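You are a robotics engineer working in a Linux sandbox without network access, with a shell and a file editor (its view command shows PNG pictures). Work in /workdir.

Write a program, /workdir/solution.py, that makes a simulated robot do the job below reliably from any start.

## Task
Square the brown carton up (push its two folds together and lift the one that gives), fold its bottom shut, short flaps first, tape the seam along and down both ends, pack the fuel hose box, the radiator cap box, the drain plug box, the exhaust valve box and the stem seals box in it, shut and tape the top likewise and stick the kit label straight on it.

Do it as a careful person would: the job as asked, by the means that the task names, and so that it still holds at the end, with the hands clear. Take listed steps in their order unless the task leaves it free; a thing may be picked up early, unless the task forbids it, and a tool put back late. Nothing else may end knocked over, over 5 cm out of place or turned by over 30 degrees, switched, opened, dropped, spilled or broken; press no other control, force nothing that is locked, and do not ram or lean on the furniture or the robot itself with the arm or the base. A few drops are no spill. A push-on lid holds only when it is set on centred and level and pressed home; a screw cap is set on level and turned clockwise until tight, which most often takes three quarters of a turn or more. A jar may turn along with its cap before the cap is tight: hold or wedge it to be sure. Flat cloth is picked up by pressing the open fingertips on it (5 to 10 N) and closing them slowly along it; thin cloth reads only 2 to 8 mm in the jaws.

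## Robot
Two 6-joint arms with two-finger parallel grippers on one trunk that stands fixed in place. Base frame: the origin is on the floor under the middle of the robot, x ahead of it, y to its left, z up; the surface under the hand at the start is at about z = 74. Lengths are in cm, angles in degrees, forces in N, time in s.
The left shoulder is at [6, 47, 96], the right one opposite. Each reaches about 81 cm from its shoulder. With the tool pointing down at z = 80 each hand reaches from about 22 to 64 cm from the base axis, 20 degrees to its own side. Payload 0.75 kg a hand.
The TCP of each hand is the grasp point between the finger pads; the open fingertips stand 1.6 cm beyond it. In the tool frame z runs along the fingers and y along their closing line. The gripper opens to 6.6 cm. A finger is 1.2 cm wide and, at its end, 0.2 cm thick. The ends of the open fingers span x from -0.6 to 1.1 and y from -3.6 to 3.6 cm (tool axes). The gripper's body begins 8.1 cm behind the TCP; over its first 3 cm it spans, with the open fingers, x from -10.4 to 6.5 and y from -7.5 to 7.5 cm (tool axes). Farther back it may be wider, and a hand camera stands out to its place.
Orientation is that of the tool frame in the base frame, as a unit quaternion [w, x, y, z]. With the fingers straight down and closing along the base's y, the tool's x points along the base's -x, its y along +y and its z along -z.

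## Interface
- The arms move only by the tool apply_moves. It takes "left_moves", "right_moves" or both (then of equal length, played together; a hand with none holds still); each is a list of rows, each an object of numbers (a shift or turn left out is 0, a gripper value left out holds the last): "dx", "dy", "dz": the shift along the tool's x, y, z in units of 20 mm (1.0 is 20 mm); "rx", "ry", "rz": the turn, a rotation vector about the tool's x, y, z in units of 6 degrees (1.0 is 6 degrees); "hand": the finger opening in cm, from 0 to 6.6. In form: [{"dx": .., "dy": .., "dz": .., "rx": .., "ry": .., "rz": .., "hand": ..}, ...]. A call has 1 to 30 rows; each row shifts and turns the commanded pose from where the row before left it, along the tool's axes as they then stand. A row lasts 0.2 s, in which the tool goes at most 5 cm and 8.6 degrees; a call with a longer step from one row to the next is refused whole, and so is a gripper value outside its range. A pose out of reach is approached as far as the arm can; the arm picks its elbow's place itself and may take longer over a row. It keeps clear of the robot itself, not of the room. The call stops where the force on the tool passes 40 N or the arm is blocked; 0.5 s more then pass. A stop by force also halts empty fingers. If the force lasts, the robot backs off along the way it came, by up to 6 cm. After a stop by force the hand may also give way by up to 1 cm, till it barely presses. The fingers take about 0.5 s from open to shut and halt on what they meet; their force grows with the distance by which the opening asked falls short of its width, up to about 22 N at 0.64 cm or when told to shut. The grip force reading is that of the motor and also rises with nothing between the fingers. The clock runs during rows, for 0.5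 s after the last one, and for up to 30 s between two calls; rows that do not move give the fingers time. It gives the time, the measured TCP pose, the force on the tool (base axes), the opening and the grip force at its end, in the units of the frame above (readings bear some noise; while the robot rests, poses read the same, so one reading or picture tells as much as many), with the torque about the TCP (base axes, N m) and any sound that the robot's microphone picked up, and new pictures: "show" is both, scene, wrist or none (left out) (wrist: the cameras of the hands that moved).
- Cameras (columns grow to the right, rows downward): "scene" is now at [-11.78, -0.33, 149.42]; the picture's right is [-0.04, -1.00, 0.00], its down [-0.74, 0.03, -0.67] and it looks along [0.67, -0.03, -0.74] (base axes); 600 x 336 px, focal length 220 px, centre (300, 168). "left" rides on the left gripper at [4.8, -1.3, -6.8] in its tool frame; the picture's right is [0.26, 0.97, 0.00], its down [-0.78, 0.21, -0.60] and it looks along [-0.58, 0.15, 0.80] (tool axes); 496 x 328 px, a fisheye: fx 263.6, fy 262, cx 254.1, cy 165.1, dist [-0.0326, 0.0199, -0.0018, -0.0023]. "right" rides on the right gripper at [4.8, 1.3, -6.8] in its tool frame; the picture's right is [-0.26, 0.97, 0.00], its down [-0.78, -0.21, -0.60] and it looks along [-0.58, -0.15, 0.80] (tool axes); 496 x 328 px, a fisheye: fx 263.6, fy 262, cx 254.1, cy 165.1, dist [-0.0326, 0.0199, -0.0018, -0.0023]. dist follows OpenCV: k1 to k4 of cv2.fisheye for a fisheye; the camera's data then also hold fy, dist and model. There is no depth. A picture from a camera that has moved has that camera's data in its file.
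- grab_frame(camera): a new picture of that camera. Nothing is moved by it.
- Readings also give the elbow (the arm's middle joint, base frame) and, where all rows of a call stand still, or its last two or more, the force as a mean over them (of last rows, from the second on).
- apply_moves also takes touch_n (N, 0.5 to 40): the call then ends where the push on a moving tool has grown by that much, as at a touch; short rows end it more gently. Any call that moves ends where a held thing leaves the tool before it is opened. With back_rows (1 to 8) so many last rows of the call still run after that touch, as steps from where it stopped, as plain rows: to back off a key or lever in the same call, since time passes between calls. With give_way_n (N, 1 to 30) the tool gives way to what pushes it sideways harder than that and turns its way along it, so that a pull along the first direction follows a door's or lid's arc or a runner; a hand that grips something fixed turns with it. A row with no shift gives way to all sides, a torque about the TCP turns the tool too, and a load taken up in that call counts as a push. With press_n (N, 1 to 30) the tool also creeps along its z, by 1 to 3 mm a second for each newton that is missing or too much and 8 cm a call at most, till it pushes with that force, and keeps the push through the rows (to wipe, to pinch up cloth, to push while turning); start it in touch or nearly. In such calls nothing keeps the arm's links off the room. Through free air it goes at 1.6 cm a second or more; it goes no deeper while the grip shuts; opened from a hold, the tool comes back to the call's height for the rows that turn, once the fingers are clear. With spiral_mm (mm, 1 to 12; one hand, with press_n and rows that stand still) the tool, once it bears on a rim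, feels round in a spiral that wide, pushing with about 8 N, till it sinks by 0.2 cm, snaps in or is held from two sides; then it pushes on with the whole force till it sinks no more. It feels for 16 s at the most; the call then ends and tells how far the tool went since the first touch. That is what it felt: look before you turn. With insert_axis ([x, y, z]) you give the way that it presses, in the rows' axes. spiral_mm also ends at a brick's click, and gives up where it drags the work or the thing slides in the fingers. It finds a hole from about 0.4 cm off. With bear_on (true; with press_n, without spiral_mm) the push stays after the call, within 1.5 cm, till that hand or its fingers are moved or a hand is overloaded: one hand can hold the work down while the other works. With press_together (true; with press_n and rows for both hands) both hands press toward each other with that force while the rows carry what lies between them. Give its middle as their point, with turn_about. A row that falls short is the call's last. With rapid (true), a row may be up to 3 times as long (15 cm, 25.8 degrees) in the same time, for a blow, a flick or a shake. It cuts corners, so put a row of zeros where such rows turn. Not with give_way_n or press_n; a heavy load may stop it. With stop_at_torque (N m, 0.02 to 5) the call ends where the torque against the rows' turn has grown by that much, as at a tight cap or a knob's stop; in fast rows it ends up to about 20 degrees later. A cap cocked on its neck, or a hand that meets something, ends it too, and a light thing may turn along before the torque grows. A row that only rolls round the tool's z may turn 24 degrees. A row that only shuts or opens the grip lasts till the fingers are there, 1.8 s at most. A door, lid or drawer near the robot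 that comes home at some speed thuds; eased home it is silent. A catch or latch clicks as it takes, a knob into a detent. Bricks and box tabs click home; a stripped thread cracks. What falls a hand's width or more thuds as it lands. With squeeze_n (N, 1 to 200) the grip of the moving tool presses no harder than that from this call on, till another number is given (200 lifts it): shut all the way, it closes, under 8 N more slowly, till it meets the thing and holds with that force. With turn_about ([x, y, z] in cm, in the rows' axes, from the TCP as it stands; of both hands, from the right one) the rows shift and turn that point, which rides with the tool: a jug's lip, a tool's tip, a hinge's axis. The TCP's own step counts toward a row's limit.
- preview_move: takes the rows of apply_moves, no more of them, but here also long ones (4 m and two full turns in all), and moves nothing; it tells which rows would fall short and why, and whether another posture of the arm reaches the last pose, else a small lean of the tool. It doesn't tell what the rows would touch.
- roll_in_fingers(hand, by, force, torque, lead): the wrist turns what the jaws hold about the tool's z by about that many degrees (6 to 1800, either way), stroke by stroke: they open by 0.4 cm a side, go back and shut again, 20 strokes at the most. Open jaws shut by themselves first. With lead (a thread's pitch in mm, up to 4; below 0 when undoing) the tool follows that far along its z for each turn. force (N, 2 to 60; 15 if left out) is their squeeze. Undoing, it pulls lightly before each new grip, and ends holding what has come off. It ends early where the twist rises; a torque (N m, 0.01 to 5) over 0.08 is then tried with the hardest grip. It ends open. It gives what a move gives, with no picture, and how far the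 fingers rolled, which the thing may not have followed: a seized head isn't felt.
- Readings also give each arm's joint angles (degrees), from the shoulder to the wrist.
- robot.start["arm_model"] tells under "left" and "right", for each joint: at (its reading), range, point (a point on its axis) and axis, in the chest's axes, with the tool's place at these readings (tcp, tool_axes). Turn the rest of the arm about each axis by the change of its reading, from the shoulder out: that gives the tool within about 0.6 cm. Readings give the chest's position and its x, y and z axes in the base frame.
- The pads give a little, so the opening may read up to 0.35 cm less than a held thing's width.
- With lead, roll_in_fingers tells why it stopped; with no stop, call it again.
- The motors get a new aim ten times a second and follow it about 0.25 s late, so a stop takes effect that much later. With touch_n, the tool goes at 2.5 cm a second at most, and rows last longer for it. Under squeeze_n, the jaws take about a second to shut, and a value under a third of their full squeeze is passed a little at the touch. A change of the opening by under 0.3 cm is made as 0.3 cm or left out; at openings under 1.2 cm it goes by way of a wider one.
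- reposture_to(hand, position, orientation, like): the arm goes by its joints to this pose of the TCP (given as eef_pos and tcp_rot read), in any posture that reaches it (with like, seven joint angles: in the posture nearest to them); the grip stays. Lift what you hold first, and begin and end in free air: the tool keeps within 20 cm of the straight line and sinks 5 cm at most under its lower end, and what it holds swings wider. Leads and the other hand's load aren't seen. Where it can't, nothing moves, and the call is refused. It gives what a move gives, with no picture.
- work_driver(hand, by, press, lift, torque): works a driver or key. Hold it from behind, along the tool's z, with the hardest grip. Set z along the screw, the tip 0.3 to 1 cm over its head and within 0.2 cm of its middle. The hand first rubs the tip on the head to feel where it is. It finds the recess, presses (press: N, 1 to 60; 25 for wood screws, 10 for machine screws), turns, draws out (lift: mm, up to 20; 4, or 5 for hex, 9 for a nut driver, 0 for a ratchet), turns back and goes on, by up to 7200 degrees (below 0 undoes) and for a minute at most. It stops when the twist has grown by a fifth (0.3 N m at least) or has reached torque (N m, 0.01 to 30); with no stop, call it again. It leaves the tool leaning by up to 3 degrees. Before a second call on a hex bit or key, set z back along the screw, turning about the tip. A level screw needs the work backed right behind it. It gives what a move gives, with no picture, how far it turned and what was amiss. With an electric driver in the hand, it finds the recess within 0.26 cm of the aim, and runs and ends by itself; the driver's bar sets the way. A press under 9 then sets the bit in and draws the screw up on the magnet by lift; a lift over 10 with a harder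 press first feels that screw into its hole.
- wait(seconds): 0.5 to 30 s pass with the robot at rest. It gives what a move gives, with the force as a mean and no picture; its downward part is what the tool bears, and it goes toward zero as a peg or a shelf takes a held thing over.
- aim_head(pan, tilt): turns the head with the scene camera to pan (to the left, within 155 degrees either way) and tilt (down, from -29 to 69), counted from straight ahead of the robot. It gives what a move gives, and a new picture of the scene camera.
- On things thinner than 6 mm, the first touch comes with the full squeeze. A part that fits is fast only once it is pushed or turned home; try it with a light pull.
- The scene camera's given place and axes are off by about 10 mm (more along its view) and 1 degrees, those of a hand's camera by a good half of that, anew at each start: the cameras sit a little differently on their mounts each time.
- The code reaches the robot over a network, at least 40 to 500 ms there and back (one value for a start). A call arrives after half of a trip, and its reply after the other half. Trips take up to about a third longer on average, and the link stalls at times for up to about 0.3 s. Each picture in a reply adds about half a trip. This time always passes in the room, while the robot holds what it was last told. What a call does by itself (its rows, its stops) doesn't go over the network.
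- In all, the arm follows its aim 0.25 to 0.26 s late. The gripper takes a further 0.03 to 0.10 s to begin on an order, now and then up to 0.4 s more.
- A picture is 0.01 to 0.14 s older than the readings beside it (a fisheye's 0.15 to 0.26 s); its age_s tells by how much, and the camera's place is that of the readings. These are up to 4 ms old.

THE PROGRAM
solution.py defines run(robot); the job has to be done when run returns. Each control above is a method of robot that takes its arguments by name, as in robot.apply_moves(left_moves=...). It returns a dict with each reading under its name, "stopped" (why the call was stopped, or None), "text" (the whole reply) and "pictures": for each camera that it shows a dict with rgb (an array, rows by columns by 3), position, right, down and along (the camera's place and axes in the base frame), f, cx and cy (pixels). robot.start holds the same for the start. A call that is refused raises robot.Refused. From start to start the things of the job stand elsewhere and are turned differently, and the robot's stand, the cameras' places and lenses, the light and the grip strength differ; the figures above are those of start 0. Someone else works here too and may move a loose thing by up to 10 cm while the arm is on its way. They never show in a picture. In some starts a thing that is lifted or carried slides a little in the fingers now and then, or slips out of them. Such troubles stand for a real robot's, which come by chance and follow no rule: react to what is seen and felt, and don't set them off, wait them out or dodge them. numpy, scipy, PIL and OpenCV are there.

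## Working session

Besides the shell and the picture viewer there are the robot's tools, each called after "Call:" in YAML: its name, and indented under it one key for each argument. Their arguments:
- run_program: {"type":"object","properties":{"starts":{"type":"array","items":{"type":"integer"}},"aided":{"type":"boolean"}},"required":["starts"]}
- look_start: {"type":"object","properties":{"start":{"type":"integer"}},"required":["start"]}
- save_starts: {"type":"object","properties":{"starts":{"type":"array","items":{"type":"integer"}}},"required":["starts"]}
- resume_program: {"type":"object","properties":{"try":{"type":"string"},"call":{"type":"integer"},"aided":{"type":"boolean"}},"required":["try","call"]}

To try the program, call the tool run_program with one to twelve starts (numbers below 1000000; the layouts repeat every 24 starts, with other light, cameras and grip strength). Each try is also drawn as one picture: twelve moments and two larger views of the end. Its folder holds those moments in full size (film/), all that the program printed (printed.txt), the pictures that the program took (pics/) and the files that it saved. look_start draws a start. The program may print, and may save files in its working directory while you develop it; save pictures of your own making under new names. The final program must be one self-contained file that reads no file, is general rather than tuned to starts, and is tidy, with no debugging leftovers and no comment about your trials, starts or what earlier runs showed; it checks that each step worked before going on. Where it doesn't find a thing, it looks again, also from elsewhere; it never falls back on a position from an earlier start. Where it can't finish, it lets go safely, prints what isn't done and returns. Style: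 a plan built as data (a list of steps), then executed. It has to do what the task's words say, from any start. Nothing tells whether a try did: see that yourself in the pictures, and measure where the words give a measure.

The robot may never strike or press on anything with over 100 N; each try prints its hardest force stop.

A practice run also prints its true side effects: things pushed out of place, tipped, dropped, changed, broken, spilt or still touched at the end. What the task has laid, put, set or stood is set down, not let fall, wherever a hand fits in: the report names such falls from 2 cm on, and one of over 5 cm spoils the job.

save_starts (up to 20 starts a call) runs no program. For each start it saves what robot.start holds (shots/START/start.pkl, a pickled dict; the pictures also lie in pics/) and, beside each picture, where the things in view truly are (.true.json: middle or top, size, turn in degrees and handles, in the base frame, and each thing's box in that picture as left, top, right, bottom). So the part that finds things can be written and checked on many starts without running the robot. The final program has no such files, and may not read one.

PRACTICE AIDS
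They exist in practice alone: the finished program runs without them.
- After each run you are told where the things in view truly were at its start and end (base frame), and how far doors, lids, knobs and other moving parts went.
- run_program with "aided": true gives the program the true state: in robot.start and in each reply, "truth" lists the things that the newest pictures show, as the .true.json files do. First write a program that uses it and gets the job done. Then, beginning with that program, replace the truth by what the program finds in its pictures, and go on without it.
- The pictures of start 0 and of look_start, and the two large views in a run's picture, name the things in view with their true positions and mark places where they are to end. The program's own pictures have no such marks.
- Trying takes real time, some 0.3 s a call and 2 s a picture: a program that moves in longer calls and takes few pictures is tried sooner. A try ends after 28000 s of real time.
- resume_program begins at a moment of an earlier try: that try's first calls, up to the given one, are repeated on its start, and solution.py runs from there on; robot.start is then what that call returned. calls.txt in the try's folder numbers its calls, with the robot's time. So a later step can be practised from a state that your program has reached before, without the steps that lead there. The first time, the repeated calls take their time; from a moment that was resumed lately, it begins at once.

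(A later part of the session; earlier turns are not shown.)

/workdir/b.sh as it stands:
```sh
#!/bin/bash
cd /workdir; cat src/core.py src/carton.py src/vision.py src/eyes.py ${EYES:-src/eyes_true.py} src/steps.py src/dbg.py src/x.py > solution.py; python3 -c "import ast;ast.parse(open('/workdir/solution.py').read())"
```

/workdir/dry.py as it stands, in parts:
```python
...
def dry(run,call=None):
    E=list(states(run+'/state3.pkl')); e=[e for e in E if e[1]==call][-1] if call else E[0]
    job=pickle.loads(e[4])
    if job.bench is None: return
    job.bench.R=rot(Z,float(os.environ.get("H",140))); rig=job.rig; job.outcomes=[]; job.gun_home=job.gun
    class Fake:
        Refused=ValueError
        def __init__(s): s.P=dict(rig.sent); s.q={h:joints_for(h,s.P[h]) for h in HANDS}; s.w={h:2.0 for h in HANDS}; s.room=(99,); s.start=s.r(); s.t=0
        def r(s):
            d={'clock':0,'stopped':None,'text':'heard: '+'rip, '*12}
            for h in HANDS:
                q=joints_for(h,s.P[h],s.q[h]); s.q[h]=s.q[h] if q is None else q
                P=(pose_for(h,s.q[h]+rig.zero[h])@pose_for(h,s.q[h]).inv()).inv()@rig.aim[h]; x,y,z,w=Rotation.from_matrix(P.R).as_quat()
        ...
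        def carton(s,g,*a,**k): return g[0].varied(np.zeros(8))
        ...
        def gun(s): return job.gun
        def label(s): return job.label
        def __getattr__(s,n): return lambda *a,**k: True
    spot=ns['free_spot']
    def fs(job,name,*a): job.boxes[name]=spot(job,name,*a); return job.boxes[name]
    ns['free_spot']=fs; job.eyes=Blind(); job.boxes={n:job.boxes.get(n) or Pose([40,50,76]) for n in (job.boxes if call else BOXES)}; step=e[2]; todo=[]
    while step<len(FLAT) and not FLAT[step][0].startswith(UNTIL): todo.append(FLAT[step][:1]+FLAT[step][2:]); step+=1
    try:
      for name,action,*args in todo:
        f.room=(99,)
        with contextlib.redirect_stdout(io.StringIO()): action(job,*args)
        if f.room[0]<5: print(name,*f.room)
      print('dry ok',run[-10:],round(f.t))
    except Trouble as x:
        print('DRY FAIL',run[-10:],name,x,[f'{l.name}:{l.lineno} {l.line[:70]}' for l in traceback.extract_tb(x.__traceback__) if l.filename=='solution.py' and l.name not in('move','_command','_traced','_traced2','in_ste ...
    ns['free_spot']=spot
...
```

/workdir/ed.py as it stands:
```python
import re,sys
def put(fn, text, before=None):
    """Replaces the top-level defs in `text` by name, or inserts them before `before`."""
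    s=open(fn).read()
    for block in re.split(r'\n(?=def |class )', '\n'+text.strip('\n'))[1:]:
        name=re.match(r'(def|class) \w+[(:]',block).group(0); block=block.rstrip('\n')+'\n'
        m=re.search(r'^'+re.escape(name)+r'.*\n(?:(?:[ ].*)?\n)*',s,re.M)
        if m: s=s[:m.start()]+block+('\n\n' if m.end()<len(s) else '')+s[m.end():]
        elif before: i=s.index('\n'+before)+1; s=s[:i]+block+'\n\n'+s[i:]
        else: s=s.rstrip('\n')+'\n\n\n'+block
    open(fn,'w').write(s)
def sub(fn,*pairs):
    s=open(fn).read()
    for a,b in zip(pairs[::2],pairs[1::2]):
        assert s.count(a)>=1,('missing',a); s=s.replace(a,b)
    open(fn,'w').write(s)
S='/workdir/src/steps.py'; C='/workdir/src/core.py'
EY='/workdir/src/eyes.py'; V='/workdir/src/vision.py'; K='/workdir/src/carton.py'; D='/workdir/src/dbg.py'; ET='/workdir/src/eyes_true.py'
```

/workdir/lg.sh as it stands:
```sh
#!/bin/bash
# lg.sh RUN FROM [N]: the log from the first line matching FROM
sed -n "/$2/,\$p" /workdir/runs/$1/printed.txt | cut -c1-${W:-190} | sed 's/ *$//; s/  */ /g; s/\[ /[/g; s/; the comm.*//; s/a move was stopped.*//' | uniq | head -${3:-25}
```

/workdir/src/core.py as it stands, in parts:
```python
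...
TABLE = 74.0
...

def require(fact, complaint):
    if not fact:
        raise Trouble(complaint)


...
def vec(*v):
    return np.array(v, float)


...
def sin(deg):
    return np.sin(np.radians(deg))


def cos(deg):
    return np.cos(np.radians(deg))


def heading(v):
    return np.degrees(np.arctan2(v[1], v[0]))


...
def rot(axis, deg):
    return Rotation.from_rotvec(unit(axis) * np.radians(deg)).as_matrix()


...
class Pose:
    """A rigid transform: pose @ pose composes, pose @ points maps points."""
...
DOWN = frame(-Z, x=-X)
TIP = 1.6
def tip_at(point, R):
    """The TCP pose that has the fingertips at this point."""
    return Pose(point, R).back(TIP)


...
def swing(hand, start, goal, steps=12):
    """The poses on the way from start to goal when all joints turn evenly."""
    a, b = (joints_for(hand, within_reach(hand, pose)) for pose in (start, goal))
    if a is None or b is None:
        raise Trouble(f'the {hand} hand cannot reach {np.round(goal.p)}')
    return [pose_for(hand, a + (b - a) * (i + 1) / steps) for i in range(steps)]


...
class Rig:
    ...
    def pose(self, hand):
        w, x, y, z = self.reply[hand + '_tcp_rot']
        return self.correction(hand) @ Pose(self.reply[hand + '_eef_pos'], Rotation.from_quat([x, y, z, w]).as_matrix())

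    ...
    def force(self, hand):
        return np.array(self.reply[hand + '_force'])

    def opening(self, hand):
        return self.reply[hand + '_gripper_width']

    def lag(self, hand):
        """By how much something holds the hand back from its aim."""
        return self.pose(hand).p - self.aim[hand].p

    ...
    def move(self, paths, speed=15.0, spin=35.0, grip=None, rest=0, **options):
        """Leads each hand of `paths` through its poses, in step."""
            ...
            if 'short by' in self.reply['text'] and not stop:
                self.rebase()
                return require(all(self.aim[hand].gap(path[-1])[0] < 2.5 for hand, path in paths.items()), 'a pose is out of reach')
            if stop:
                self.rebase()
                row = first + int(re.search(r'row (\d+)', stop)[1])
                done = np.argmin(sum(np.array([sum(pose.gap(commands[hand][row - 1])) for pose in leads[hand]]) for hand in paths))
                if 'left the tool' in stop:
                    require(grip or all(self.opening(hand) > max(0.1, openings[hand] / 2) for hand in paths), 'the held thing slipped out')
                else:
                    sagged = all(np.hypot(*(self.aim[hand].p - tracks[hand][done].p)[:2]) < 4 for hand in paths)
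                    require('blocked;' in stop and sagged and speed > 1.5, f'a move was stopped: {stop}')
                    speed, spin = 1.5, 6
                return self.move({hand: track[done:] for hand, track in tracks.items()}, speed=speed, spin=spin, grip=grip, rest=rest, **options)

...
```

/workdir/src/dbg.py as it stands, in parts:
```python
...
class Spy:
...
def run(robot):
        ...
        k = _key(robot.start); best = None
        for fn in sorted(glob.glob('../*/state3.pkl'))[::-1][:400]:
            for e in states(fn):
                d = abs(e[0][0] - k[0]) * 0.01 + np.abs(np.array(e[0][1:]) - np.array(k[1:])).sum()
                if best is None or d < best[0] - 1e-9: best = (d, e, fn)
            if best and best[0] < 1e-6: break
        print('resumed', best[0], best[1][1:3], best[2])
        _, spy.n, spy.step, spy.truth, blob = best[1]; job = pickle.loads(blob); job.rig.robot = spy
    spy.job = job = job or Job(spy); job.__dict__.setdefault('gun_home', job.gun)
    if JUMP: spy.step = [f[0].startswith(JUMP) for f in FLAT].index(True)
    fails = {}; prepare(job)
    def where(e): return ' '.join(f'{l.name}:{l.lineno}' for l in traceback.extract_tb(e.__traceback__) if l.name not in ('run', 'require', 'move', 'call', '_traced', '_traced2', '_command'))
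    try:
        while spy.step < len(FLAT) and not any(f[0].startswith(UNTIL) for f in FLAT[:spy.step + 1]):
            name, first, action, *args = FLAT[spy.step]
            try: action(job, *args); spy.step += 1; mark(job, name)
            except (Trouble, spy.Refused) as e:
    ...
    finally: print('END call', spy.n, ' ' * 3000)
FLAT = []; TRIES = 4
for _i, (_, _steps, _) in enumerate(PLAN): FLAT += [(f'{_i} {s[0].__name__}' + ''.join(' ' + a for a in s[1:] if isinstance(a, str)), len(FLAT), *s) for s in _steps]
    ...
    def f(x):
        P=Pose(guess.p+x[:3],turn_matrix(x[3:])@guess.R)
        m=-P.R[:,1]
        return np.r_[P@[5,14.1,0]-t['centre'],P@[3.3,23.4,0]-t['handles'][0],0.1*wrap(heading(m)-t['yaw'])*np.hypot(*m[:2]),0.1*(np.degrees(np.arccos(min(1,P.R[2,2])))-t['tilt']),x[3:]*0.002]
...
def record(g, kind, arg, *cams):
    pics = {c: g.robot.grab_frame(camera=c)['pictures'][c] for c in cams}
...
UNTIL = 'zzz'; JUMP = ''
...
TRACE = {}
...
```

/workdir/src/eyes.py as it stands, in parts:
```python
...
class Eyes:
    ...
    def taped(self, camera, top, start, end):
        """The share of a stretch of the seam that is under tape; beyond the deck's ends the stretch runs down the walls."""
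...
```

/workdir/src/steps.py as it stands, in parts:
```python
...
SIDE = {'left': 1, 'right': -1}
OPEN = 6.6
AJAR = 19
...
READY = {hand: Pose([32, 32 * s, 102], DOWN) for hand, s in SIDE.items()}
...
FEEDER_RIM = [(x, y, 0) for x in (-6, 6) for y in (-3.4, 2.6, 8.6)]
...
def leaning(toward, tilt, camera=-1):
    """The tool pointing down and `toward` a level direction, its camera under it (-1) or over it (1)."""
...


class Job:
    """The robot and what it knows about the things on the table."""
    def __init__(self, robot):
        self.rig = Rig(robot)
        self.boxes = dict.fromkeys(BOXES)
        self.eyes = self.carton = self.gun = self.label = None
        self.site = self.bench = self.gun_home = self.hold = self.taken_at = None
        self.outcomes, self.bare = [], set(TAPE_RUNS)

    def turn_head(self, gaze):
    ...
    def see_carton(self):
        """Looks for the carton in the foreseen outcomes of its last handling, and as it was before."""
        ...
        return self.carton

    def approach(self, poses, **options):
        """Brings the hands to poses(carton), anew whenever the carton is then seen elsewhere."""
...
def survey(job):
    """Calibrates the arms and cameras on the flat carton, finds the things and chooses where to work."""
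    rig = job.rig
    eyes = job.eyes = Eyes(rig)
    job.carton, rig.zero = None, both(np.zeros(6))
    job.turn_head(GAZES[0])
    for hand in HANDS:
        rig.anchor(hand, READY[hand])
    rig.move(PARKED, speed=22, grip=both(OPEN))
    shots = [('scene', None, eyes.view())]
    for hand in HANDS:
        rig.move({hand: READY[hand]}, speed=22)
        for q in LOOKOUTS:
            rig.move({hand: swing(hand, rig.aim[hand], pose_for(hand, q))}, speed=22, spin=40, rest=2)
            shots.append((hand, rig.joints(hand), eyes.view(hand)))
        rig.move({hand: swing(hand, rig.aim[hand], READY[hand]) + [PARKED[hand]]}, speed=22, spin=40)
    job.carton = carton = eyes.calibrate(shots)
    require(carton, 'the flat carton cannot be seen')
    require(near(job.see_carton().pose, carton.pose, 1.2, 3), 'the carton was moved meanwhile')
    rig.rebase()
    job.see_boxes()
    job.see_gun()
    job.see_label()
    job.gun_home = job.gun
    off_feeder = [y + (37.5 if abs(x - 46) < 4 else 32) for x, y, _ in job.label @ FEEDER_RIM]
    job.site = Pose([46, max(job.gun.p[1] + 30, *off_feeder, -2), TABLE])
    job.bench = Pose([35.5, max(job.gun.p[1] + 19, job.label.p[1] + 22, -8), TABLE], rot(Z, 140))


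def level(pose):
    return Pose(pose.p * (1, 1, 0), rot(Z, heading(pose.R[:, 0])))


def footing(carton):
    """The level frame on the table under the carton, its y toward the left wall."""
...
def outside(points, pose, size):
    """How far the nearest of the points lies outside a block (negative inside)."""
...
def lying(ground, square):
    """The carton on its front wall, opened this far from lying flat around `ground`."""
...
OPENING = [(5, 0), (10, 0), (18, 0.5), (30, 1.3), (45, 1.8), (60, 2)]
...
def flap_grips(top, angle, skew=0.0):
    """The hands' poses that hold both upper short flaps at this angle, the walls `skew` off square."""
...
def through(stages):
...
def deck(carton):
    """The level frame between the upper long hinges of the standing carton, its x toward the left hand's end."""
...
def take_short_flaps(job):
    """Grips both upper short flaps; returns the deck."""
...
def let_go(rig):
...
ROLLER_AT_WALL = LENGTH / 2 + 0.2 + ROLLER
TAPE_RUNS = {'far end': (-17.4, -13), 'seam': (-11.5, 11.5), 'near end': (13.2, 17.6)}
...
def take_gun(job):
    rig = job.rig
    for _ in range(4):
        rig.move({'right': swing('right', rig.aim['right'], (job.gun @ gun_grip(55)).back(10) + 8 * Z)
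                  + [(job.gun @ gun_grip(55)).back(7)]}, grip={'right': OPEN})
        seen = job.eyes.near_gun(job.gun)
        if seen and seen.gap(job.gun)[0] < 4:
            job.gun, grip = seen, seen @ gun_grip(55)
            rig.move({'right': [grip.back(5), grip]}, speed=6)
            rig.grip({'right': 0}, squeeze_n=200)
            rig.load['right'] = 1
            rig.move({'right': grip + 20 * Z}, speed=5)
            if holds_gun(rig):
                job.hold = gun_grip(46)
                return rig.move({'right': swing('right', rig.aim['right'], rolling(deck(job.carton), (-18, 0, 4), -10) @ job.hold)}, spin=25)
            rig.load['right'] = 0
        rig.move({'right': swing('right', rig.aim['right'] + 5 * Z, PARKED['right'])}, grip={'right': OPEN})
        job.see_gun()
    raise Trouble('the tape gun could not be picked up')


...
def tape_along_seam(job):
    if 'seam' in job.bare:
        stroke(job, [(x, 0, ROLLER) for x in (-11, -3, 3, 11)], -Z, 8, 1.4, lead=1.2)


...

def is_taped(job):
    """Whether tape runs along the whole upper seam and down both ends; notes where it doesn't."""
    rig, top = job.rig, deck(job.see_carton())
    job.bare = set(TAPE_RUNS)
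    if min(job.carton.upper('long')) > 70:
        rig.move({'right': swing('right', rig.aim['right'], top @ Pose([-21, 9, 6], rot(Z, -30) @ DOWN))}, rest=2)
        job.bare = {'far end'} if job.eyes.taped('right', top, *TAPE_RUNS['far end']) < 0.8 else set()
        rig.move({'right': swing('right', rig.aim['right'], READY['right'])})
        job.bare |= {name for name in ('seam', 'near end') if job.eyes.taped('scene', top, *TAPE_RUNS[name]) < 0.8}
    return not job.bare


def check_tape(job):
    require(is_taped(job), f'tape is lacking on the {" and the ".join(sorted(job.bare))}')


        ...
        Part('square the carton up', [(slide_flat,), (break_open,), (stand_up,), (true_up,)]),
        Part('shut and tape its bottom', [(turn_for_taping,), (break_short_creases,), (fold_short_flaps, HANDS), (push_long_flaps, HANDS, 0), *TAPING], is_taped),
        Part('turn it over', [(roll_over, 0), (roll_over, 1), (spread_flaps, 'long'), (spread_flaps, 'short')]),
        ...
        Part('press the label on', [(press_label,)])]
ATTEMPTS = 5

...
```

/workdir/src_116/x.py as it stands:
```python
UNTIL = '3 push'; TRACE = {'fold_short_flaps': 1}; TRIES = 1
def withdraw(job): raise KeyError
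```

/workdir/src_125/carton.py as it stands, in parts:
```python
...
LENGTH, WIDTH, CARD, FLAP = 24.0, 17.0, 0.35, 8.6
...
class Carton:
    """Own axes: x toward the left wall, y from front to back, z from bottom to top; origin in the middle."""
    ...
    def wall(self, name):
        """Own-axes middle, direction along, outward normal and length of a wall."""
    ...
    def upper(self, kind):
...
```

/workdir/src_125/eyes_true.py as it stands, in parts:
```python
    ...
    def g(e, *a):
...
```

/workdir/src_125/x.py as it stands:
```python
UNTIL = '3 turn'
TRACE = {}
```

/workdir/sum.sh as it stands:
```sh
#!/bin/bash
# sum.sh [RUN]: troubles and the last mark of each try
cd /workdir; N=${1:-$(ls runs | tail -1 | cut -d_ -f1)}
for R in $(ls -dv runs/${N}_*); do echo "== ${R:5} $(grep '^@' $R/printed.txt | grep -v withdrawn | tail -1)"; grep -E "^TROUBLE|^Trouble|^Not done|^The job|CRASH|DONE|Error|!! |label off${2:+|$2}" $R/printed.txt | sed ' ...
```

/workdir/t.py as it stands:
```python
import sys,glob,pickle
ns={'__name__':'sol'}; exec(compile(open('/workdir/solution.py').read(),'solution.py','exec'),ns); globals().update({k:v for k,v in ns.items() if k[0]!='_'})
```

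```bash
cd /workdir; L=14 ./sum.sh
```

```text
== 126_start2019 @736 t1643 12 press_label
TROUBLE break_open:1200 the flat carton does not open
TROUBLE break_open:1200 the flat carton does not open
TROUBLE break_short_creases:1291 the short flaps do not bend
TROUBLE break_short_creases:1291 the short flaps do not bend
label off [0.6 0.1 0.3] -1 0.79
label off [ 0.6 -0.5 0.2] -1 0.98
label off [ 0.6 -0.5 0.2] -1 0.99
DONE
== 126_start2020 @586 t1249 12 press_label
label off [0.2 0.1 0.2] -1 0.82
label off [-0. -0.3 0.1] 2 0.8
label off [ 0.1 -0.9 0.2] 1 0.97
label off [ 0. -1. 0.2] 1 0.97
DONE
== 126_start2021 @660 t1322 12 press_label
TROUBLE break_open:1200 the flat carton does not open
label off [-0.6 0.3 0.4] -1 0.76
label off [-0.9 -0.4 0.2] 3 0.81
label off [-0.8 -0.9 0.2] 3 0.9
label off [-0.8 -0.9 0.2] 3 0.9
DONE
== 126_start2022 @557 t1146 12 press_label
label off [-0.1 0.1 0.4] 0 0.77
label off [-0. -0.4 0.2] -1 0.94
label off [-0. -0.4 0.2] -1 0.95
DONE
== 126_start2032 @717 t1422 10 hold_seam
TROUBLE check_tape:1555 tape is lacking on the far end
 !! stop at call 610 row 8 (right hand): the held thing left the tool
TROUBLE take_gun:1403 the held thing slipped out
TROUBLE tape_far_end:1495 stroke:2039 stroke:1477 the tape does not stick
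 !! stop at call 722 row 7 (right hand): the held thing left the tool
TROUBLE take_gun:1403 the held thing slipped out
== 126_start2039 @772 t1581 12 press_label
 !! stop at call 60 row 3 (left hand): the held thing left the tool
TROUBLE make_room:1144 take_box:1067 the held thing slipped out
TROUBLE check_tape:1555 tape is lacking on the near end
 !! stop at call 688 row 17 (right hand): the arm was blocked
 !! stop at call 691 row 30 (right hand): the arm was blocked
TROUBLE tape_near_end:1514 carry_gun:1423 
 !! stop at call 697 row 11 (right hand): the arm was blocked
 !! stop at call 700 row 26 (right hand): the arm was blocked
TROUBLE withdraw:1806 escape:321 
 !! stop at call 706 row 9 (right hand): the arm was blocked
label off [-0. 0.7 0.4] 0 0.83
label off [0. 0.1 0.2] 0 0.97
label off [0. 0.1 0.2] 0 0.97
DONE
```

```bash
cd /workdir && ./lg.sh 126_start2019 "2 slide_flat" 62; echo ======; ./lg.sh 126_start2021 "2 slide_flat" 22
```

```text
@96 t214 2 slide_flat
 T: p [45.4 -3.1 74.7] yaw 89 tilt 90 sq 2 B[] T[]
 T: p [45.2 1.9 81. ] yaw 89 tilt 90 sq 51 B[] T[]
 T: p [44.3 -2.1 76.8] yaw 89 tilt 90 sq 17 B[] T[]
 T: p [44.3 -1.1 76.8] yaw 89 tilt 90 sq 17 B[] T[]
 T: p [44.4 -0. 76.9] yaw 88 tilt 90 sq 17 B[] T[]
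 T: p [44.4 -0. 76.9] yaw 89 tilt 90 sq 17 B[] T[]
 T: p [44.4 -0.1 76.9] yaw 89 tilt 90 sq 17 B[] T[]
 T: p [44.4 0.8 76.9] yaw 88 tilt 90 sq 18 B[] T[]
TROUBLE break_open:1200 the flat carton does not open
 T: p [44.4 0.8 76.9] yaw 88 tilt 90 sq 18 B[] T[]
@144 t328 withdrawn
 T: p [44.4 0.8 76.9] yaw 88 tilt 90 sq 18 B[] T[]
@145 t328 2 slide_flat
 T: p [44.4 0.8 76.9] yaw 88 tilt 90 sq 18 B[] T[]
 T: p [44.4 1.8 76.9] yaw 88 tilt 90 sq 17 B[] T[]
 T: p [44.4 1.7 76.9] yaw 88 tilt 90 sq 17 B[] T[]
 T: p [44.4 1.8 76.9] yaw 88 tilt 90 sq 17 B[] T[]
 T: p [44.4 2.7 76.9] yaw 87 tilt 90 sq 17 B[] T[]
 T: p [44.4 2.8 76.9] yaw 87 tilt 90 sq 17 B[] T[]
 T: p [44.4 2.7 76.9] yaw 87 tilt 90 sq 17 B[] T[]
 T: p [44.5 3.7 76.8] yaw 87 tilt 90 sq 17 B[] T[]
 T: p [44.5 4.7 76.8] yaw 87 tilt 90 sq 17 B[] T[]
TROUBLE break_open:1200 the flat carton does not open
 T: p [44.5 4.6 76.8] yaw 87 tilt 90 sq 17 B[] T[]
@190 t440 withdrawn
 T: p [44.5 4.6 76.8] yaw 87 tilt 90 sq 17 B[] T[]
 T: p [46.4 -2.5 74.7] yaw 90 tilt 90 sq 2 B[] T[]
@198 t456 2 slide_flat
 T: p [46.4 -2.5 74.7] yaw 90 tilt 90 sq 2 B[] T[]
 break_open:1190 l e [0.2 1.2 -0.5] F [5 6 -4] w6.6 r e [1.8 -1.6 1.9] F [-4 -18 17] w3.5
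 T: p [46.6 2.7 81.2] yaw 90 tilt 90 sq 53 B[] T[]
 T: p [46.3 -0.6 78.7] yaw 91 tilt 90 sq 31 B[] T[]
@210 t482 2 break_open
 T: p [46.3 -0.6 78.7] yaw 91 tilt 90 sq 31 B[] T[]
 T: p [35.6 0.7 87.6] yaw 91 tilt 180 sq 52 B[] T[]
@219 t507 2 stand_up
 T: p [35.6 0.7 87.6] yaw 91 tilt 180 sq 52 B[] T[]
 T: p [35.5 0.1 87.6] yaw 91 tilt 180 sq 88 B[] T[]
@229 t529 2 true_up
 T: p [35.5 0.1 87.6] yaw 91 tilt 180 sq 88 B[] T[]
 T: p [36.1 -6.1 87.6] yaw 150 tilt 180 sq 79 B[] T[]
@239 t548 3 turn_for_taping
 T: p [36.1 -6.1 87.6] yaw 150 tilt 180 sq 79 B[] T[]
 break_short_creases:1288 l e [-0.1 -0.6 3.3] F [-3 2 20] w4.7 r e [0.4 -0. 1.6] F [5 -2 16] w4.5
 T: p [37.7 -4.6 87.6] yaw -179 tilt 180 sq 56 B[f-11] T[] EYE [-0.9 -4.7 0.1 23.8 24.6 4.3 -0.9 2. 52.6] -19.31
TROUBLE break_short_creases:1291 the short flaps do not bend
 T: p [37.8 -4.6 87.6] yaw -179 tilt 180 sq 56 B[f-11] T[] EYE [-0.3 -3.4 0.1 16.5 17. 13.3 -16. -1.6 62.5] -14.64
 T: p [37.8 -4.6 87.6] yaw -179 tilt 180 sq 56 B[f-11] T[] EYE [-0.3 -2.7 0.1 13.3 13.7 16.2 -16.8 -0.8 63.4] -5.95
@263 t635 withdrawn
 T: p [37.8 -4.6 87.6] yaw -179 tilt 180 sq 56 B[f-11] T[] EYE [-0.2 -2.6 0.1 12.9 12.7 14.7 -17. -1. 63.5] -10.85
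 T: p [37.8 -4.6 87.6] yaw -179 tilt 180 sq 56 B[f-11] T[] EYE [-0. -1.3 0. 6.8 5.8 4.3 4.9 -3.8 0. ] 17.54
 T: p [37.8 -4.6 87.6] yaw -179 tilt 180 sq 56 B[f-11] T[]
 T: p [37.5 -10.1 87.6] yaw 142 tilt 180 sq 48 B[f-10] T[]
@280 t682 3 turn_for_taping
 T: p [37.5 -10.1 87.6] yaw 142 tilt 180 sq 48 B[f-10] T[]
 break_short_creases:1288 l e [-0.1 -0.7 3.2] F [-2 -1 21] w4.7 r e [0.2 -0.1 1. ] F [2 -2 10] w4.6
 T: p [37.5 -10.7 93. ] yaw -176 tilt 173 sq 56 B[f-27 b-6] T[] EYE [3.8 -1.7 -5.3 6.6 0.8 0. -26.2 10. -8. ] 75.89
TROUBLE break_short_creases:1291 the short flaps do not bend
 T: p [36.6 -12.9 88.3] yaw -130 tilt 178 sq 59 B[f-11 b-3] T[]
@296 t732 withdrawn
 T: p [36.6 -12.9 88.3] yaw -130 tilt 178 sq 59 B[f-11 b-3] T[]
======
@91 t189 2 slide_flat
 T: p [46.4 4.6 74.7] yaw 91 tilt 90 sq 2 B[] T[]
 T: p [45.8 9.6 81.3] yaw 91 tilt 90 sq 53 B[] T[]
 T: p [45.5 5.9 76.5] yaw 92 tilt 90 sq 15 B[] T[]
 T: p [45.4 6.7 76.7] yaw 91 tilt 90 sq 16 B[] T[]
 T: p [45.4 7.6 76.7] yaw 91 tilt 90 sq 16 B[] T[]
 T: p [45.4 8.7 76.7] yaw 91 tilt 90 sq 16 B[] T[]
TROUBLE break_open:1200 the flat carton does not open
 T: p [45.4 8.7 76.7] yaw 91 tilt 90 sq 16 B[] T[]
@139 t300 withdrawn
 T: p [45.4 8.7 76.7] yaw 91 tilt 90 sq 16 B[] T[]
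 T: p [46.1 4.7 74.7] yaw 91 tilt 90 sq 2 B[] T[]
@147 t314 2 slide_flat
 T: p [46.1 4.7 74.7] yaw 91 tilt 90 sq 2 B[] T[]
 T: p [46. 9.6 81.3] yaw 91 tilt 90 sq 53 B[] T[]
 T: p [45.6 6.5 78.7] yaw 91 tilt 90 sq 31 B[] T[]
@159 t340 2 break_open
 T: p [45.6 6.5 78.7] yaw 91 tilt 90 sq 31 B[] T[]
 T: p [37. 1.9 87.6] yaw 92 tilt 180 sq 46 B[] T[]
@168 t364 2 stand_up
 T: p [37. 2. 87.6] yaw 92 tilt 180 sq 46 B[] T[]
 T: p [37. 1.9 87.6] yaw 90 tilt 180 sq 90 B[] T[]
```

```bash
cd /workdir && W=230 ./lg.sh 126_start2032 "10 hold_seam" 60 | grep -v " T: p"; echo =====;  W=230 ./lg.sh 126_start2032 "3 take_gun" 5
```

```text
@461 t934 10 hold_seam
@468 t959 10 take_gun
 tape Sr [-13.6 -0.2 -3.4] e[-0.1 -0.5] ln-29 c[-0.8 0.3] lag 1.4 |r| [-13.7 0.5 -3.8] e[-0. -0.4] ln-27 c[-0.8 0.3] lag 1.4 |rr
@495 t988 10 tape_far_end
 tape Sr [-8.7 -0.1 1.4] e[-0.3 -0.2] ln5 c[-0.1 0.2] lag 1.5 |rrrrr| [-9.7 -0.3 1.4] e[-0.4 -0.2] ln3 c[-0.1 0.2] lag 1.7 r|rrrr [-2.6 0.3 1.4] e[-0.4 -0.1] ln4 c[-0.1 0.9] lag 1.8 |rrrr| [-2.1 0.4 1.4] e[-0.4 -0.3] ln3
@534 t1047 10 tape_along_seam
 tape r [13.7 0.7 -2.2] e[-0.8 -1.1] ln51 c[0.2 1. ] lag 0.9 r|rr
@560 t1088 10 tape_near_end
@564 t1098 10 tear_tape_off
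@572 t1119 10 lay_gun_down
 taped -17.4 0.78
TROUBLE check_tape:1555 tape is lacking on the far end
 taped -17.4 0.78
@593 t1162 withdrawn
@594 t1162 10 turn_for_taping
@594 t1162 10 fold_short_flaps
@599 t1175 10 fold_long_top_flaps
@605 t1191 10 hold_seam
 !! stop at call 610 row 8 (right hand): the held thing left the tool
TROUBLE take_gun:1403 the held thing slipped out
 taped -17.4 0.78
@627 t1241 withdrawn
@628 t1241 10 turn_for_taping
@628 t1241 10 fold_short_flaps
@633 t1255 10 fold_long_top_flaps
@639 t1271 10 hold_seam
@646 t1296 10 take_gun
 tape Sr [-13.7 0.9 -3.5] e[-0.1 -0.3] ln-29 c[-1.7 1.6] lag 1.4 || [-13.8 1.2 -2.7] e[-0.1 -0.2] ln-31 c[-1.7 1.6] lag 2.1 || [-13.9 1.4 -2.8] e[-0. 0.] ln-30 c[-1.7 1.5] lag 2.2 |
TROUBLE tape_far_end:1495 stroke:2039 stroke:1477 the tape does not stick
 escape:321 r e [-0. -0. -0.3] F [7 3 -5] w2.2 heard: snap
 taped -17.4 0.78
@705 t1393 withdrawn
@706 t1393 10 turn_for_taping
@706 t1393 10 fold_short_flaps
@711 t1407 10 fold_long_top_flaps
@717 t1422 10 hold_seam
 !! stop at call 722 row 7 (right hand): the held thing left the tool
TROUBLE take_gun:1403 the held thing slipped out
 taped -17.4 0.78
@739 t1471 withdrawn
GAVE UP
END call 745
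=====
@197 t418 3 take_gun
 tape [-13.7 0.4 -5.9] e[0.2 -0.5] ln-28 c[-1.1 0.3] lag 1.4 r|rrr
@218 t441 3 tape_far_end
 tape [-9.9 0.2 1.4] e[-0.2 -0.2] ln7 c[-0.2 -0.1] lag 1.5 |rrrr [-2.6 -0. 1.4] e[-0.2 -0.2] ln6 c[-0.2 0.7] lag 1.5 |rrr [2.8 -0.1 1.4] e[-0.2 -0.3] ln7 c[-0.1 0.6] lag 1.5 |rrrr
@245 t480 3 tape_along_seam
```

```bash
cd /workdir && W=260 ./lg.sh 126_start2039 "10 hold_seam" 60 | grep -v "^@.*\(fold\|turn\)" | cut -c1-250
```

```text
@583 t1228 10 hold_seam
@590 t1254 10 take_gun
 tape SrSr [-13.7 0.5 -6. ] e[0.3 -0.2] ln-26 c[-1. 0.2] lag 1.6 Sr|rr
@613 t1280 10 tape_far_end
 tape r [-8.8 0.5 1.4] e[-0.3 -0.2] ln5 c[-0.6 0.1] lag 1.5 |rrrrr| [-8.1 0.6 1.4] e[-1. -0.8] ln-1 c[-0.6 0.1] lag 1.4 |rrrrr| [-9.1 -0.1 1.4] e[-0.8 -0.3] ln-1 c[-0.6 0.1] lag 1.7 |rrr [-2.8 0.7 1.4] e[-1. -0.3] ln1 c[-0.4 -0.1] lag 1.8 |rrr [3.
@652 t1346 10 tape_along_seam
 tape [13.9 -2.8 -1.6] e[-0.5 -0.6] ln49 c[-0.2 0. ] lag 0.9 r [13.8 -0.6 -0.9] e[-0.5 -0.5] ln50 c[-0.2 0. ] lag 0.9 [13.7 1.2 -0.5] e[-0.6 -0.4] ln50 c[-0.2 0. ] lag 0.9 |rr
 !! stop at call 688 row 17 (right hand): the arm was blocked
 !! stop at call 691 row 30 (right hand): the arm was blocked
TROUBLE tape_near_end:1514 carry_gun:1423 
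 escape:321 r e [-0.1 -0.2 -0.8] F [-2 10 -6] w2.2 heard: snap
 !! stop at call 697 row 11 (right hand): the arm was blocked
 cmd [13.3 15.3 104. ] [13.1 15.2 104.5] [13. 15. 105.1] [12.8 14.8 105.6] [12.7 14.7 106.1] was [14.24, 16.29, 95.03] is [13.02, 15.51, 95.45] [-0.9, 6.7, -2.4] 2.7
 !! stop at call 700 row 26 (right hand): the arm was blocked
TROUBLE withdraw:1806 escape:321 
 !! stop at call 706 row 9 (right hand): the arm was blocked
 cmd [10.7 15. 106.5] [10.6 14.8 107.1] [10.4 14.6 107.5] [10.3 14.5 108. ] [10.2 14.3 108.5] was [12.04, 15.96, 98.41] is [11.46, 15.48, 98.31] [0.6, 1.0, -3.3] 2.5
 T: p [36.1 -2.2 79.2] yaw 138 tilt 0 sq 88 B[] T[r95 b90 l90]
@737 t1511 withdrawn
@746 t1530 11 take_label
 T: p [36.1 -2.2 79.2] yaw 138 tilt 0 sq 88 B[r90] T[r95 b90 l90]
label off [-0. 0.7 0.4] 0 0.83
@758 t1562 11 lay_label
 T: p [36.1 -2.2 79.2] yaw 138 tilt 0 sq 88 B[] T[r95 b90 l90]
label off [0. 0.1 0.2] 0 0.97
 T: p [36.1 -2.2 79.2] yaw 138 tilt 0 sq 88 B[] T[r95 b90 l90]
label off [0. 0.1 0.2] 0 0.97
@772 t1581 12 press_label
DONE
END call 772
```

```bash
cd /workdir && python3 - <<'EOF'
from ed import *
put(S, '''
def at_folds(ground, tilt, angle, push, under=0):
    """The left hand stopping one fold of the flat carton, the right one pushing the other, raised to this angle."""
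    lean, height = (np.interp(angle, (20, 55, 88), stages) for stages in ((10, 25, 49), (0.15, 0.8, 1.8)))
    rise = WIDTH * sin(angle) + np.interp(angle, (0, 30, 60, 80), (0.45, 0.3, -0.7, -1.2))
    fold = vec(0, push - 3.5 - WIDTH * cos(angle), max(0.45, rise - under))
    return {'left': ground @ tip_at([0, 21.6, height], leaning(-Y, lean)),
            'right': ground @ tip_at(fold, leaning(Y, np.interp(angle, (60, 95), (tilt, 48))))}

def break_open(job):
    """Pushes the flat carton's two folds together and lifts the right one; once that is off the table, from under it."""
    rig = job.rig
    for tilt in (36, 36, 42, 30, None):
        first = job.see_carton().square - 2
        if job.carton.square > AJAR:
            return
        require(tilt, 'the flat carton does not open')
        ground = footing(job.approach(lambda carton: at_folds(footing(carton) + 9 * Z, tilt, 0, -2),
                                      grip={'left': OPEN, 'right': 3.5}, squeeze_n=200))

        def hands(angle, push, nearer=0):
            return at_folds(ground + -nearer * Y, tilt, angle, push, under=2.5 if first > 7 else 0)
        job.outcomes, push, nearer, back = [lying(ground, 60), lying(ground, 29)], -2.0, 0, (40, 20, 5)
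        rig.move(hands(first, push), speed=8)
        for _ in range(4):
            strain = (rig.lag('left') - rig.lag('right')) @ ground.R[:, 1]
            if strain < 1.7 and (first < 7 or push < 2):
                push += 2.6 - 1.1 * strain
                rig.move(hands(first, push), speed=4)
        rig.move(through([hands(max(angle, first), push - ease) for angle, ease in OPENING]), speed=4)
        if job.see_carton().square > 30:
            nearer, back = max(0, ground.p[1] - 12), (85, 70, 55, 40, 25, 20)
            job.outcomes = [lying(ground + -nearer * Y, 29)]
            rig.move(through([hands(angle, push - 2.3, (angle - 60) / 38 * nearer) for angle in (75, 88, 98)]), speed=5)
        job.outcomes = [lying(ground + -nearer * Y, square) for square in (29, 15, 2)]
        rig.move(through([hands(angle, push - 3.5, nearer) for angle in back] + [hands(back[-1], -3, nearer)]), speed=10)
        rig.move({hand: [rig.aim[hand] + vec(0, s, 9), READY[hand]] for hand, s in SIDE.items()})

def true_up(job):
    """Bends the walls on past square, so far that they spring back to it."""
    rig = job.rig
    for more in (0, 1, 1, 1, None):
        skew = job.carton.square - 90
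        if abs(skew) < 4.5 or max(job.carton.upper('short') + job.carton.upper('long')) > 30:
            return
        require(more is not None, 'the carton does not stay square')
        over = 47 - more * max(skew, -10) if skew < 0 else -25
        top = take_short_flaps(job)
        job.outcomes = [Carton(job.carton.pose)]
        rig.move(through([flap_grips(top, -8, skew) for skew in (0, over / 2, over, over / 2, 0)]), spin=20)
        let_go(rig)
        job.see_carton()
''')
put(S, '''
def choose_site(gun, label):
    """Where the flat carton is opened: the right hand must fit in between it and the gun and the label's feeder."""
    off_feeder = [y + (37.5 if abs(x - 46) < 4 else 32) for x, y, _ in label @ FEEDER_RIM]
    return Pose([46, max(gun.p[1] + 30, *off_feeder, -2), TABLE])

def choose_bench(gun, label):
    """Where the carton is taped and packed: turned so that the gun at its far end stays clear of the feeder."""
    bench = Pose([35.5, max(gun.p[1] + 19, label.p[1] + 22, -8), TABLE], rot(Z, 140))
    for turn in range(11):
        turned = bench.turned(Z, turn, bench @ (ROLLER_AT_WALL * X))
        if outside(label @ FEEDER_RIM, turned @ Pose(-23.5 * X), (9, 5, 30)) > 2.3:
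            break
    return turned
''', 'def level(')
sub(S, '''    off_feeder = [y + (37.5 if abs(x - 46) < 4 else 32) for x, y, _ in job.label @ FEEDER_RIM]
    job.site = Pose([46, max(job.gun.p[1] + 30, *off_feeder, -2), TABLE])
    job.bench = Pose([35.5, max(job.gun.p[1] + 19, job.label.p[1] + 22, -8), TABLE], rot(Z, 140))
''', '''    job.site, job.bench = choose_site(job.gun, job.label), choose_bench(job.gun, job.label)
''', "-Z, 8, 1.4, lead=1.2)", "-Z, 8, 1.4, lead=0.8 if job.carton.end == 'bottom' else 0)",
 "[(turn_for_taping,), (break_short_creases,)", "[(turn_for_taping,), (true_up,), (break_short_creases,)",
 "            rig.move({'right': grip + 20 * Z}, speed=5)\n", "            with suppress(Slip):\n                rig.move({'right': grip + 20 * Z}, speed=5)\n",
 "        job.see_carton()\n\n\ndef give_up", "        elif job.carton.stands and job.carton.end == 'bottom':\n            job.outcomes += [Carton(job.carton.pose, square) for square in (90, 55)]\n        job.see_carton()\n\n\ndef give_up",
 "ATTEMPTS = 5", "ATTEMPTS = 6",
 "        self.outcomes, self.bare = [], set(TAPE_RUNS)\n", "        self.outcomes, self.bare, self.tapings = [], set(TAPE_RUNS), 0\n",
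 "    job.bare = set(TAPE_RUNS)\n    require(quarters", "    job.bare, job.tapings = set(TAPE_RUNS), 0\n    require(quarters",
 "def check_tape(job):\n", "def check_tape(job):\n    job.tapings += 1\n")
put(S, '''
def is_taped(job):
    """Whether tape runs along the whole upper seam and down both ends; notes where it doesn't."""
    rig, top = job.rig, deck(job.see_carton())
    job.bare = set(TAPE_RUNS)
    if min(job.carton.upper('long')) > 70:
        rig.move({'right': swing('right', rig.aim['right'], top @ Pose([-21, 9, 6], rot(Z, -30) @ DOWN))}, rest=2)
        shares = {'far end': job.eyes.taped('right', top, *TAPE_RUNS['far end'])}
        rig.move({'right': swing('right', rig.aim['right'], READY['right'])})
        shares |= {name: job.eyes.taped('scene', top, *TAPE_RUNS[name]) for name in ('seam', 'near end')}
        job.bare = {name for name, share in shares.items() if share < (0.8 if name == 'seam' or job.tapings < 2 else 0.5)}
    return not job.bare
''')
sub(C, "def require(fact, complaint):", 'class Slip(Trouble):\n    """A held thing slipped out of the fingers."""\n\n\ndef require(fact, complaint):',
"                    require(grip or all(self.opening(hand) > max(0.1, openings[hand] / 2) for hand in paths), 'the held thing slipped out')\n",
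"                    if not grip and any(self.opening(hand) <= max(0.1, openings[hand] / 2) for hand in paths):\n                        raise Slip('the held thing slipped out')\n")
sub('/workdir/dry.py', 'job.bench.R=rot(Z,float(os.environ.get("H",140))); ', 'job.bench=choose_bench(job.gun,job.label); job.tapings=0; ', "print('dry ok',run[-10:],round(f.t))", "print('dry ok',run[-10:],round(f.t),round(heading(job.bench.R[:,0])))",
 "        f.room=(99,)\n", "        f.room=(99,)\n        if name=='3 true_up': job.carton.square=80\n")
sub(D, "job.__dict__.setdefault('gun_home', job.gun)", "job.__dict__.setdefault('tapings', 0)", "TRIES = 4", "TRIES = 5")
EOF
./b.sh && ./dry.py 126; ./dry.py 123; ./dry.py 118_start11
```

```text
dry ok _start2019 1023 140
dry ok _start2020 1044 140
dry ok _start2021 1028 140
dry ok _start2022 1045 140
3 true_up 2 left true_up:1269 [70.0, 14.0, 82.0, -11.0, 82.0, 173.0]
dry ok _start2032 1098 149
dry ok _start2039 1099 140
dry ok 123_start0 1057 140
dry ok 123_start1 1032 140
dry ok 23_start15 1060 140
3 true_up 2 left true_up:1269 [70.0, 14.0, 82.0, -11.0, 82.0, 173.0]
dry ok 23_start16 1097 149
dry ok 23_start19 1047 140
dry ok 123_start8 1064 140
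3 true_up 2 left true_up:1269 [72.0, 27.0, 60.0, -8.0, 90.0, 173.0]
dry ok 18_start11 1048 149
```

```bash
cd /workdir && printf "JUMP = '2 break_open'; UNTIL = '2 stand_up'\n" > src/x.py && ./b.sh
```

```text
(no output)
```

Call:
resume_program:
  try: "126_start2021"
  call: 139
  aided: true

```text
start 2021: the program ran to its end; ended at 500 s after 86 calls; force stops 0; side effects: none; picture: runs/127_start2021/film.png
truly, at the start (base frame, cm): brown carton middle [38.5, 8.5, 74.2], turned -90.0 degrees; fuel hose box middle [31.5, 28.2, 76.0], turned 21.0 degrees; brown carton inside top [34.0, 8.5, 82.8], turned -90.0 degrees; radiator cap box middle [42.8, 32.2, 76.0], turned 180.0 degrees; drain plug box middle [57.0, 28.3, 75.3], turned -42.0 degrees; exhaust valve box middle [46.1, 44.4, 75.4], turned -96.0 degrees; stem seals box middle [26.6, 38.4, 75.1], turned 62.0 degrees; kit label middle [53.5, -40.5, 81.5], turned -90.0 degrees; brown carton back bottom flap middle [29.1, -8.5, 75.2], turned to 0.0 degrees (shut 90.0, open 0.0); brown carton front bottom flap middle [29.1, 8.5, 74.2], turned to 0.0 degrees (shut 90.0, open 0.0); brown carton back wall middle [38.5, -8.5, 75.2], turned to 178.0 degrees (shut 90.0, open 0.0); brown carton left bottom flap middle [29.5, 12.0, 74.9], turned to 0.0 degrees (shut 90.0, open 0.0); brown carton left wall middle [38.5, 12.0, 74.9], turned to 2.0 degrees (shut 90.0, open 0.0); brown carton back top flap middle [47.9, -8.5, 75.2], turned to 0.0 degrees (shut 90.0, open 0.0); brown carton front top flap middle [47.9, 8.5, 74.2], turned to 0.0 degrees (shut 90.0, open 0.0); brown carton left top flap middle [47.5, 12.0, 74.9], turned to 0.0 degrees (shut 90.0, open 0.0)
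truly, at the end (base frame, cm): brown carton middle [45.3, 14.1, 74.2], turned -88.0 degrees; fuel hose box middle [52.8, 65.1, 76.0], turned 2.0 degrees; brown carton inside top [40.9, 13.9, 82.8], turned -88.0 degrees; radiator cap box middle [40.9, 64.8, 76.0], turned -179.0 degrees; drain plug box middle [29.0, 66.6, 75.3], turned 1.0 degrees; exhaust valve box middle [46.1, 44.4, 75.4], turned -96.0 degrees; stem seals box middle [26.6, 38.4, 75.1], turned 62.0 degrees; kit label middle [53.5, -40.5, 81.5], turned -90.0 degrees; red tape gun middle [30.0, -39.7, 76.9], turned 90.0 degrees; brown carton left bottom flap middle [36.2, 18.5, 78.8], turned to 0.0 degrees (shut 90.0, open 0.0); brown carton left wall middle [45.2, 18.8, 78.8], turned to 30.1 degrees (shut 90.0, open 0.0); brown carton front bottom flap middle [35.9, 13.8, 74.2], turned to 0.2 degrees (shut 90.0, open 0.0); brown carton left top flap middle [54.2, 19.1, 78.8], turned to 0.0 degrees (shut 90.0, open 0.0); brown carton right bottom flap middle [37.0, -5.7, 78.5], turned to 0.0 degrees (shut 90.0, open 0.0); label feeder middle [56.1, -40.5, 77.7], turned -90.0 degrees; brown carton back bottom flap middle [36.4, -0.9, 83.1], turned to 0.0 degrees (shut 90.0, open 0.0)
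truly, parts that move: brown carton back bottom flap turns from 90 (shut) to 0 (open) degrees: 0 at the start, 0 to 0 on the way, 0 at the end; brown carton front bottom flap turns from 90 (shut) to 0 (open) degrees: 0 at the start, 0 to 0.2 on the way, 0.2 at the end; brown carton back wall turns from 90 (shut) to 0 (open) degrees: 178 at the start, 80.4 to 178 on the way, 149.9 at the end; brown carton left bottom flap turns from 90 (shut) to 0 (open) degrees: 0 at the start, 0 to 0.1 on the way, 0 at the end; brown carton left wall turns from 90 (shut) to 0 (open) degrees: 2 at the start, 2 to 99.6 on the way, 30.1 at the end; brown carton back top flap turns from 90 (shut) to 0 (open) degrees: 0 at the start, 0 to 0.2 on the way, 0.2 at the end; brown carton front top flap turns from 90 (shut) to 0 (open) degrees: 0 at the start, 0 to 0.7 on the way, 0.2 at the end; brown carton left top flap turns from 90 (shut) to 0 (open) degrees: 0 at the start, 0 to 0.2 on the way, 0 at the end
```

```bash
cd /workdir && ./lg.sh 127_start2021 resumed 20; echo > src/x.py; ./b.sh
```

```text
resumed 0.0719999999999753 (139, 2) ../126_start2021/state3.pkl
 T: p [45.4 8.7 76.7] yaw 91 tilt 90 sq 16 B[] T[]
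 T: p [45.4 8.7 76.7] yaw 92 tilt 90 sq 16 B[] T[]
 T: p [45.2 13.5 81.8] yaw 92 tilt 90 sq 59 B[] T[]
 T: p [45.2 10.1 75.9] yaw 92 tilt 90 sq 10 B[] T[]
 T: p [44.9 15. 82. ] yaw 92 tilt 90 sq 61 B[] T[]
 T: p [45.1 11.4 75.7] yaw 92 tilt 90 sq 9 B[] T[]
 T: p [45. 16.3 81.8] yaw 93 tilt 90 sq 59 B[] T[]
 T: p [45.2 12.7 76.1] yaw 92 tilt 90 sq 11 B[] T[]
 T: p [45.2 12.7 76. ] yaw 92 tilt 90 sq 11 B[] T[]
 T: p [44.9 17.8 82. ] yaw 92 tilt 90 sq 60 B[] T[]
 T: p [44.8 14.1 75.8] yaw 93 tilt 90 sq 10 B[] T[]
TROUBLE break_open:1200 the flat carton does not open
 T: p [44.8 14.1 75.8] yaw 93 tilt 90 sq 10 B[] T[]
@193 t431 withdrawn
 T: p [44.8 14.1 75.8] yaw 93 tilt 90 sq 10 B[] T[]
 T: p [46.3 4.8 74.7] yaw 91 tilt 90 sq 2 B[] T[] EYE [-0.3 -0.7 0.8 1.9 6. -0.1 0. 0.1 0. ] 64.25
@201 t445 2 slide_flat
 T: p [46.3 4.8 74.7] yaw 91 tilt 90 sq 2 B[] T[] EYE [-0.4 -0.6 0.8 1.7 6. 0.1 0. 0.3 0. ] 68.24
 T: p [46.3 4.8 74.7] yaw 91 tilt 90 sq 2 B[] T[] EYE [-0.4 -0.6 0.8 1.6 6. 0.2 0. 0.4 0.1] 66.24
```

```bash
cd /workdir && cat > src/x.py <<'EOF'
JUMP = '2 break_open'; UNTIL = '2 stand_up'; TRACE = {'break_open': 1}; TRIES = 1
_sc = Job.see_carton
def see(job):
    if job.rig.robot.n > 190: raise SystemError
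    return _sc(job)
Job.see_carton = see
def watch(g, c):
    fold = c.pose @ (c.wall('right')[0] - c.wall('right')[1] * 8.5)
    record(g, 'x', None, 'scene')
    return f"sq {c.square:.0f} fold {fold[1:]} tip {g.pose('right').back(-TIP).p[1:]} F {g.force('right')} lt {g.pose('left').back(-TIP).p[1:]} c {c.pose.p[1:]}"
EOF
./b.sh
```

```text
(no output)
```

Call:
resume_program:
  try: "126_start2021"
  call: 139
  aided: true

```text
start 2021: the program ran to its end; ended at 350 s after 69 calls; force stops 0; side effects: none; picture: runs/128_start2021/film.png
truly, at the start (base frame, cm): brown carton middle [38.5, 8.5, 74.2], turned -90.0 degrees; fuel hose box middle [31.5, 28.2, 76.0], turned 21.0 degrees; brown carton inside top [34.0, 8.5, 82.8], turned -90.0 degrees; radiator cap box middle [42.8, 32.2, 76.0], turned 180.0 degrees; drain plug box middle [57.0, 28.3, 75.3], turned -42.0 degrees; exhaust valve box middle [46.1, 44.4, 75.4], turned -96.0 degrees; stem seals box middle [26.6, 38.4, 75.1], turned 62.0 degrees; kit label middle [53.5, -40.5, 81.5], turned -90.0 degrees; brown carton back bottom flap middle [29.1, -8.5, 75.2], turned to 0.0 degrees (shut 90.0, open 0.0); brown carton front bottom flap middle [29.1, 8.5, 74.2], turned to 0.0 degrees (shut 90.0, open 0.0); brown carton back wall middle [38.5, -8.5, 75.2], turned to 178.0 degrees (shut 90.0, open 0.0); brown carton left bottom flap middle [29.5, 12.0, 74.9], turned to 0.0 degrees (shut 90.0, open 0.0); brown carton left wall middle [38.5, 12.0, 74.9], turned to 2.0 degrees (shut 90.0, open 0.0); brown carton back top flap middle [47.9, -8.5, 75.2], turned to 0.0 degrees (shut 90.0, open 0.0); brown carton front top flap middle [47.9, 8.5, 74.2], turned to 0.0 degrees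 (shut 90.0, open 0.0); brown carton left top flap middle [47.5, 12.0, 74.9], turned to 0.0 degrees (shut 90.0, open 0.0)
truly, at the end (base frame, cm): brown carton middle [44.9, 18.4, 74.2], turned -88.0 degrees; fuel hose box middle [52.8, 65.1, 76.0], turned 2.0 degrees; brown carton inside top [40.4, 18.3, 82.8], turned -88.0 degrees; radiator cap box middle [40.9, 64.8, 76.0], turned -179.0 degrees; drain plug box middle [29.0, 66.6, 75.3], turned 1.0 degrees; exhaust valve box middle [46.1, 44.4, 75.4], turned -96.0 degrees; stem seals box middle [26.6, 38.4, 75.1], turned 62.0 degrees; kit label middle [53.5, -40.5, 81.5], turned -90.0 degrees; red tape gun middle [30.0, -39.7, 76.9], turned 90.0 degrees; brown carton left bottom flap middle [35.7, 21.8, 76.1], turned to 0.0 degrees (shut 90.0, open 0.0); brown carton left wall middle [44.7, 22.1, 76.1], turned to 10.6 degrees (shut 90.0, open 0.0); brown carton front bottom flap middle [35.5, 18.2, 74.2], turned to 0.1 degrees (shut 90.0, open 0.0); brown carton left top flap middle [53.7, 22.4, 76.1], turned to 0.1 degrees (shut 90.0, open 0.0); label feeder middle [56.1, -40.5, 77.7], turned -90.0 degrees; brown carton right bottom flap middle [36.5, -2.2, 75.7], turned to 0.0 degrees (shut 90.0, open 0.0); brown carton back bottom flap middle [36.0, 1.5, 77.7], turned to 0.0 degrees (shut 90.0, open 0.0)
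truly, parts that move: brown carton back bottom flap turns from 90 (shut) to 0 (open) degrees: 0 at the start, 0 to 0 on the way, 0 at the end; brown carton front bottom flap turns from 90 (shut) to 0 (open) degrees: 0 at the start, 0 to 0.1 on the way, 0.1 at the end; brown carton back wall turns from 90 (shut) to 0 (open) degrees: 178 at the start, 111.2 to 178 on the way, 169.4 at the end; brown carton left bottom flap turns from 90 (shut) to 0 (open) degrees: 0 at the start, 0 to 0 on the way, 0 at the end; brown carton left wall turns from 90 (shut) to 0 (open) degrees: 2 at the start, 2 to 68.8 on the way, 10.6 at the end; brown carton back top flap turns from 90 (shut) to 0 (open) degrees: 0 at the start, 0 to 0.1 on the way, 0.1 at the end; brown carton front top flap turns from 90 (shut) to 0 (open) degrees: 0 at the start, 0 to 0 on the way, 0 at the end; brown carton left top flap turns from 90 (shut) to 0 (open) degrees: 0 at the start, 0 to 0.1 on the way, 0.1 at the end
```

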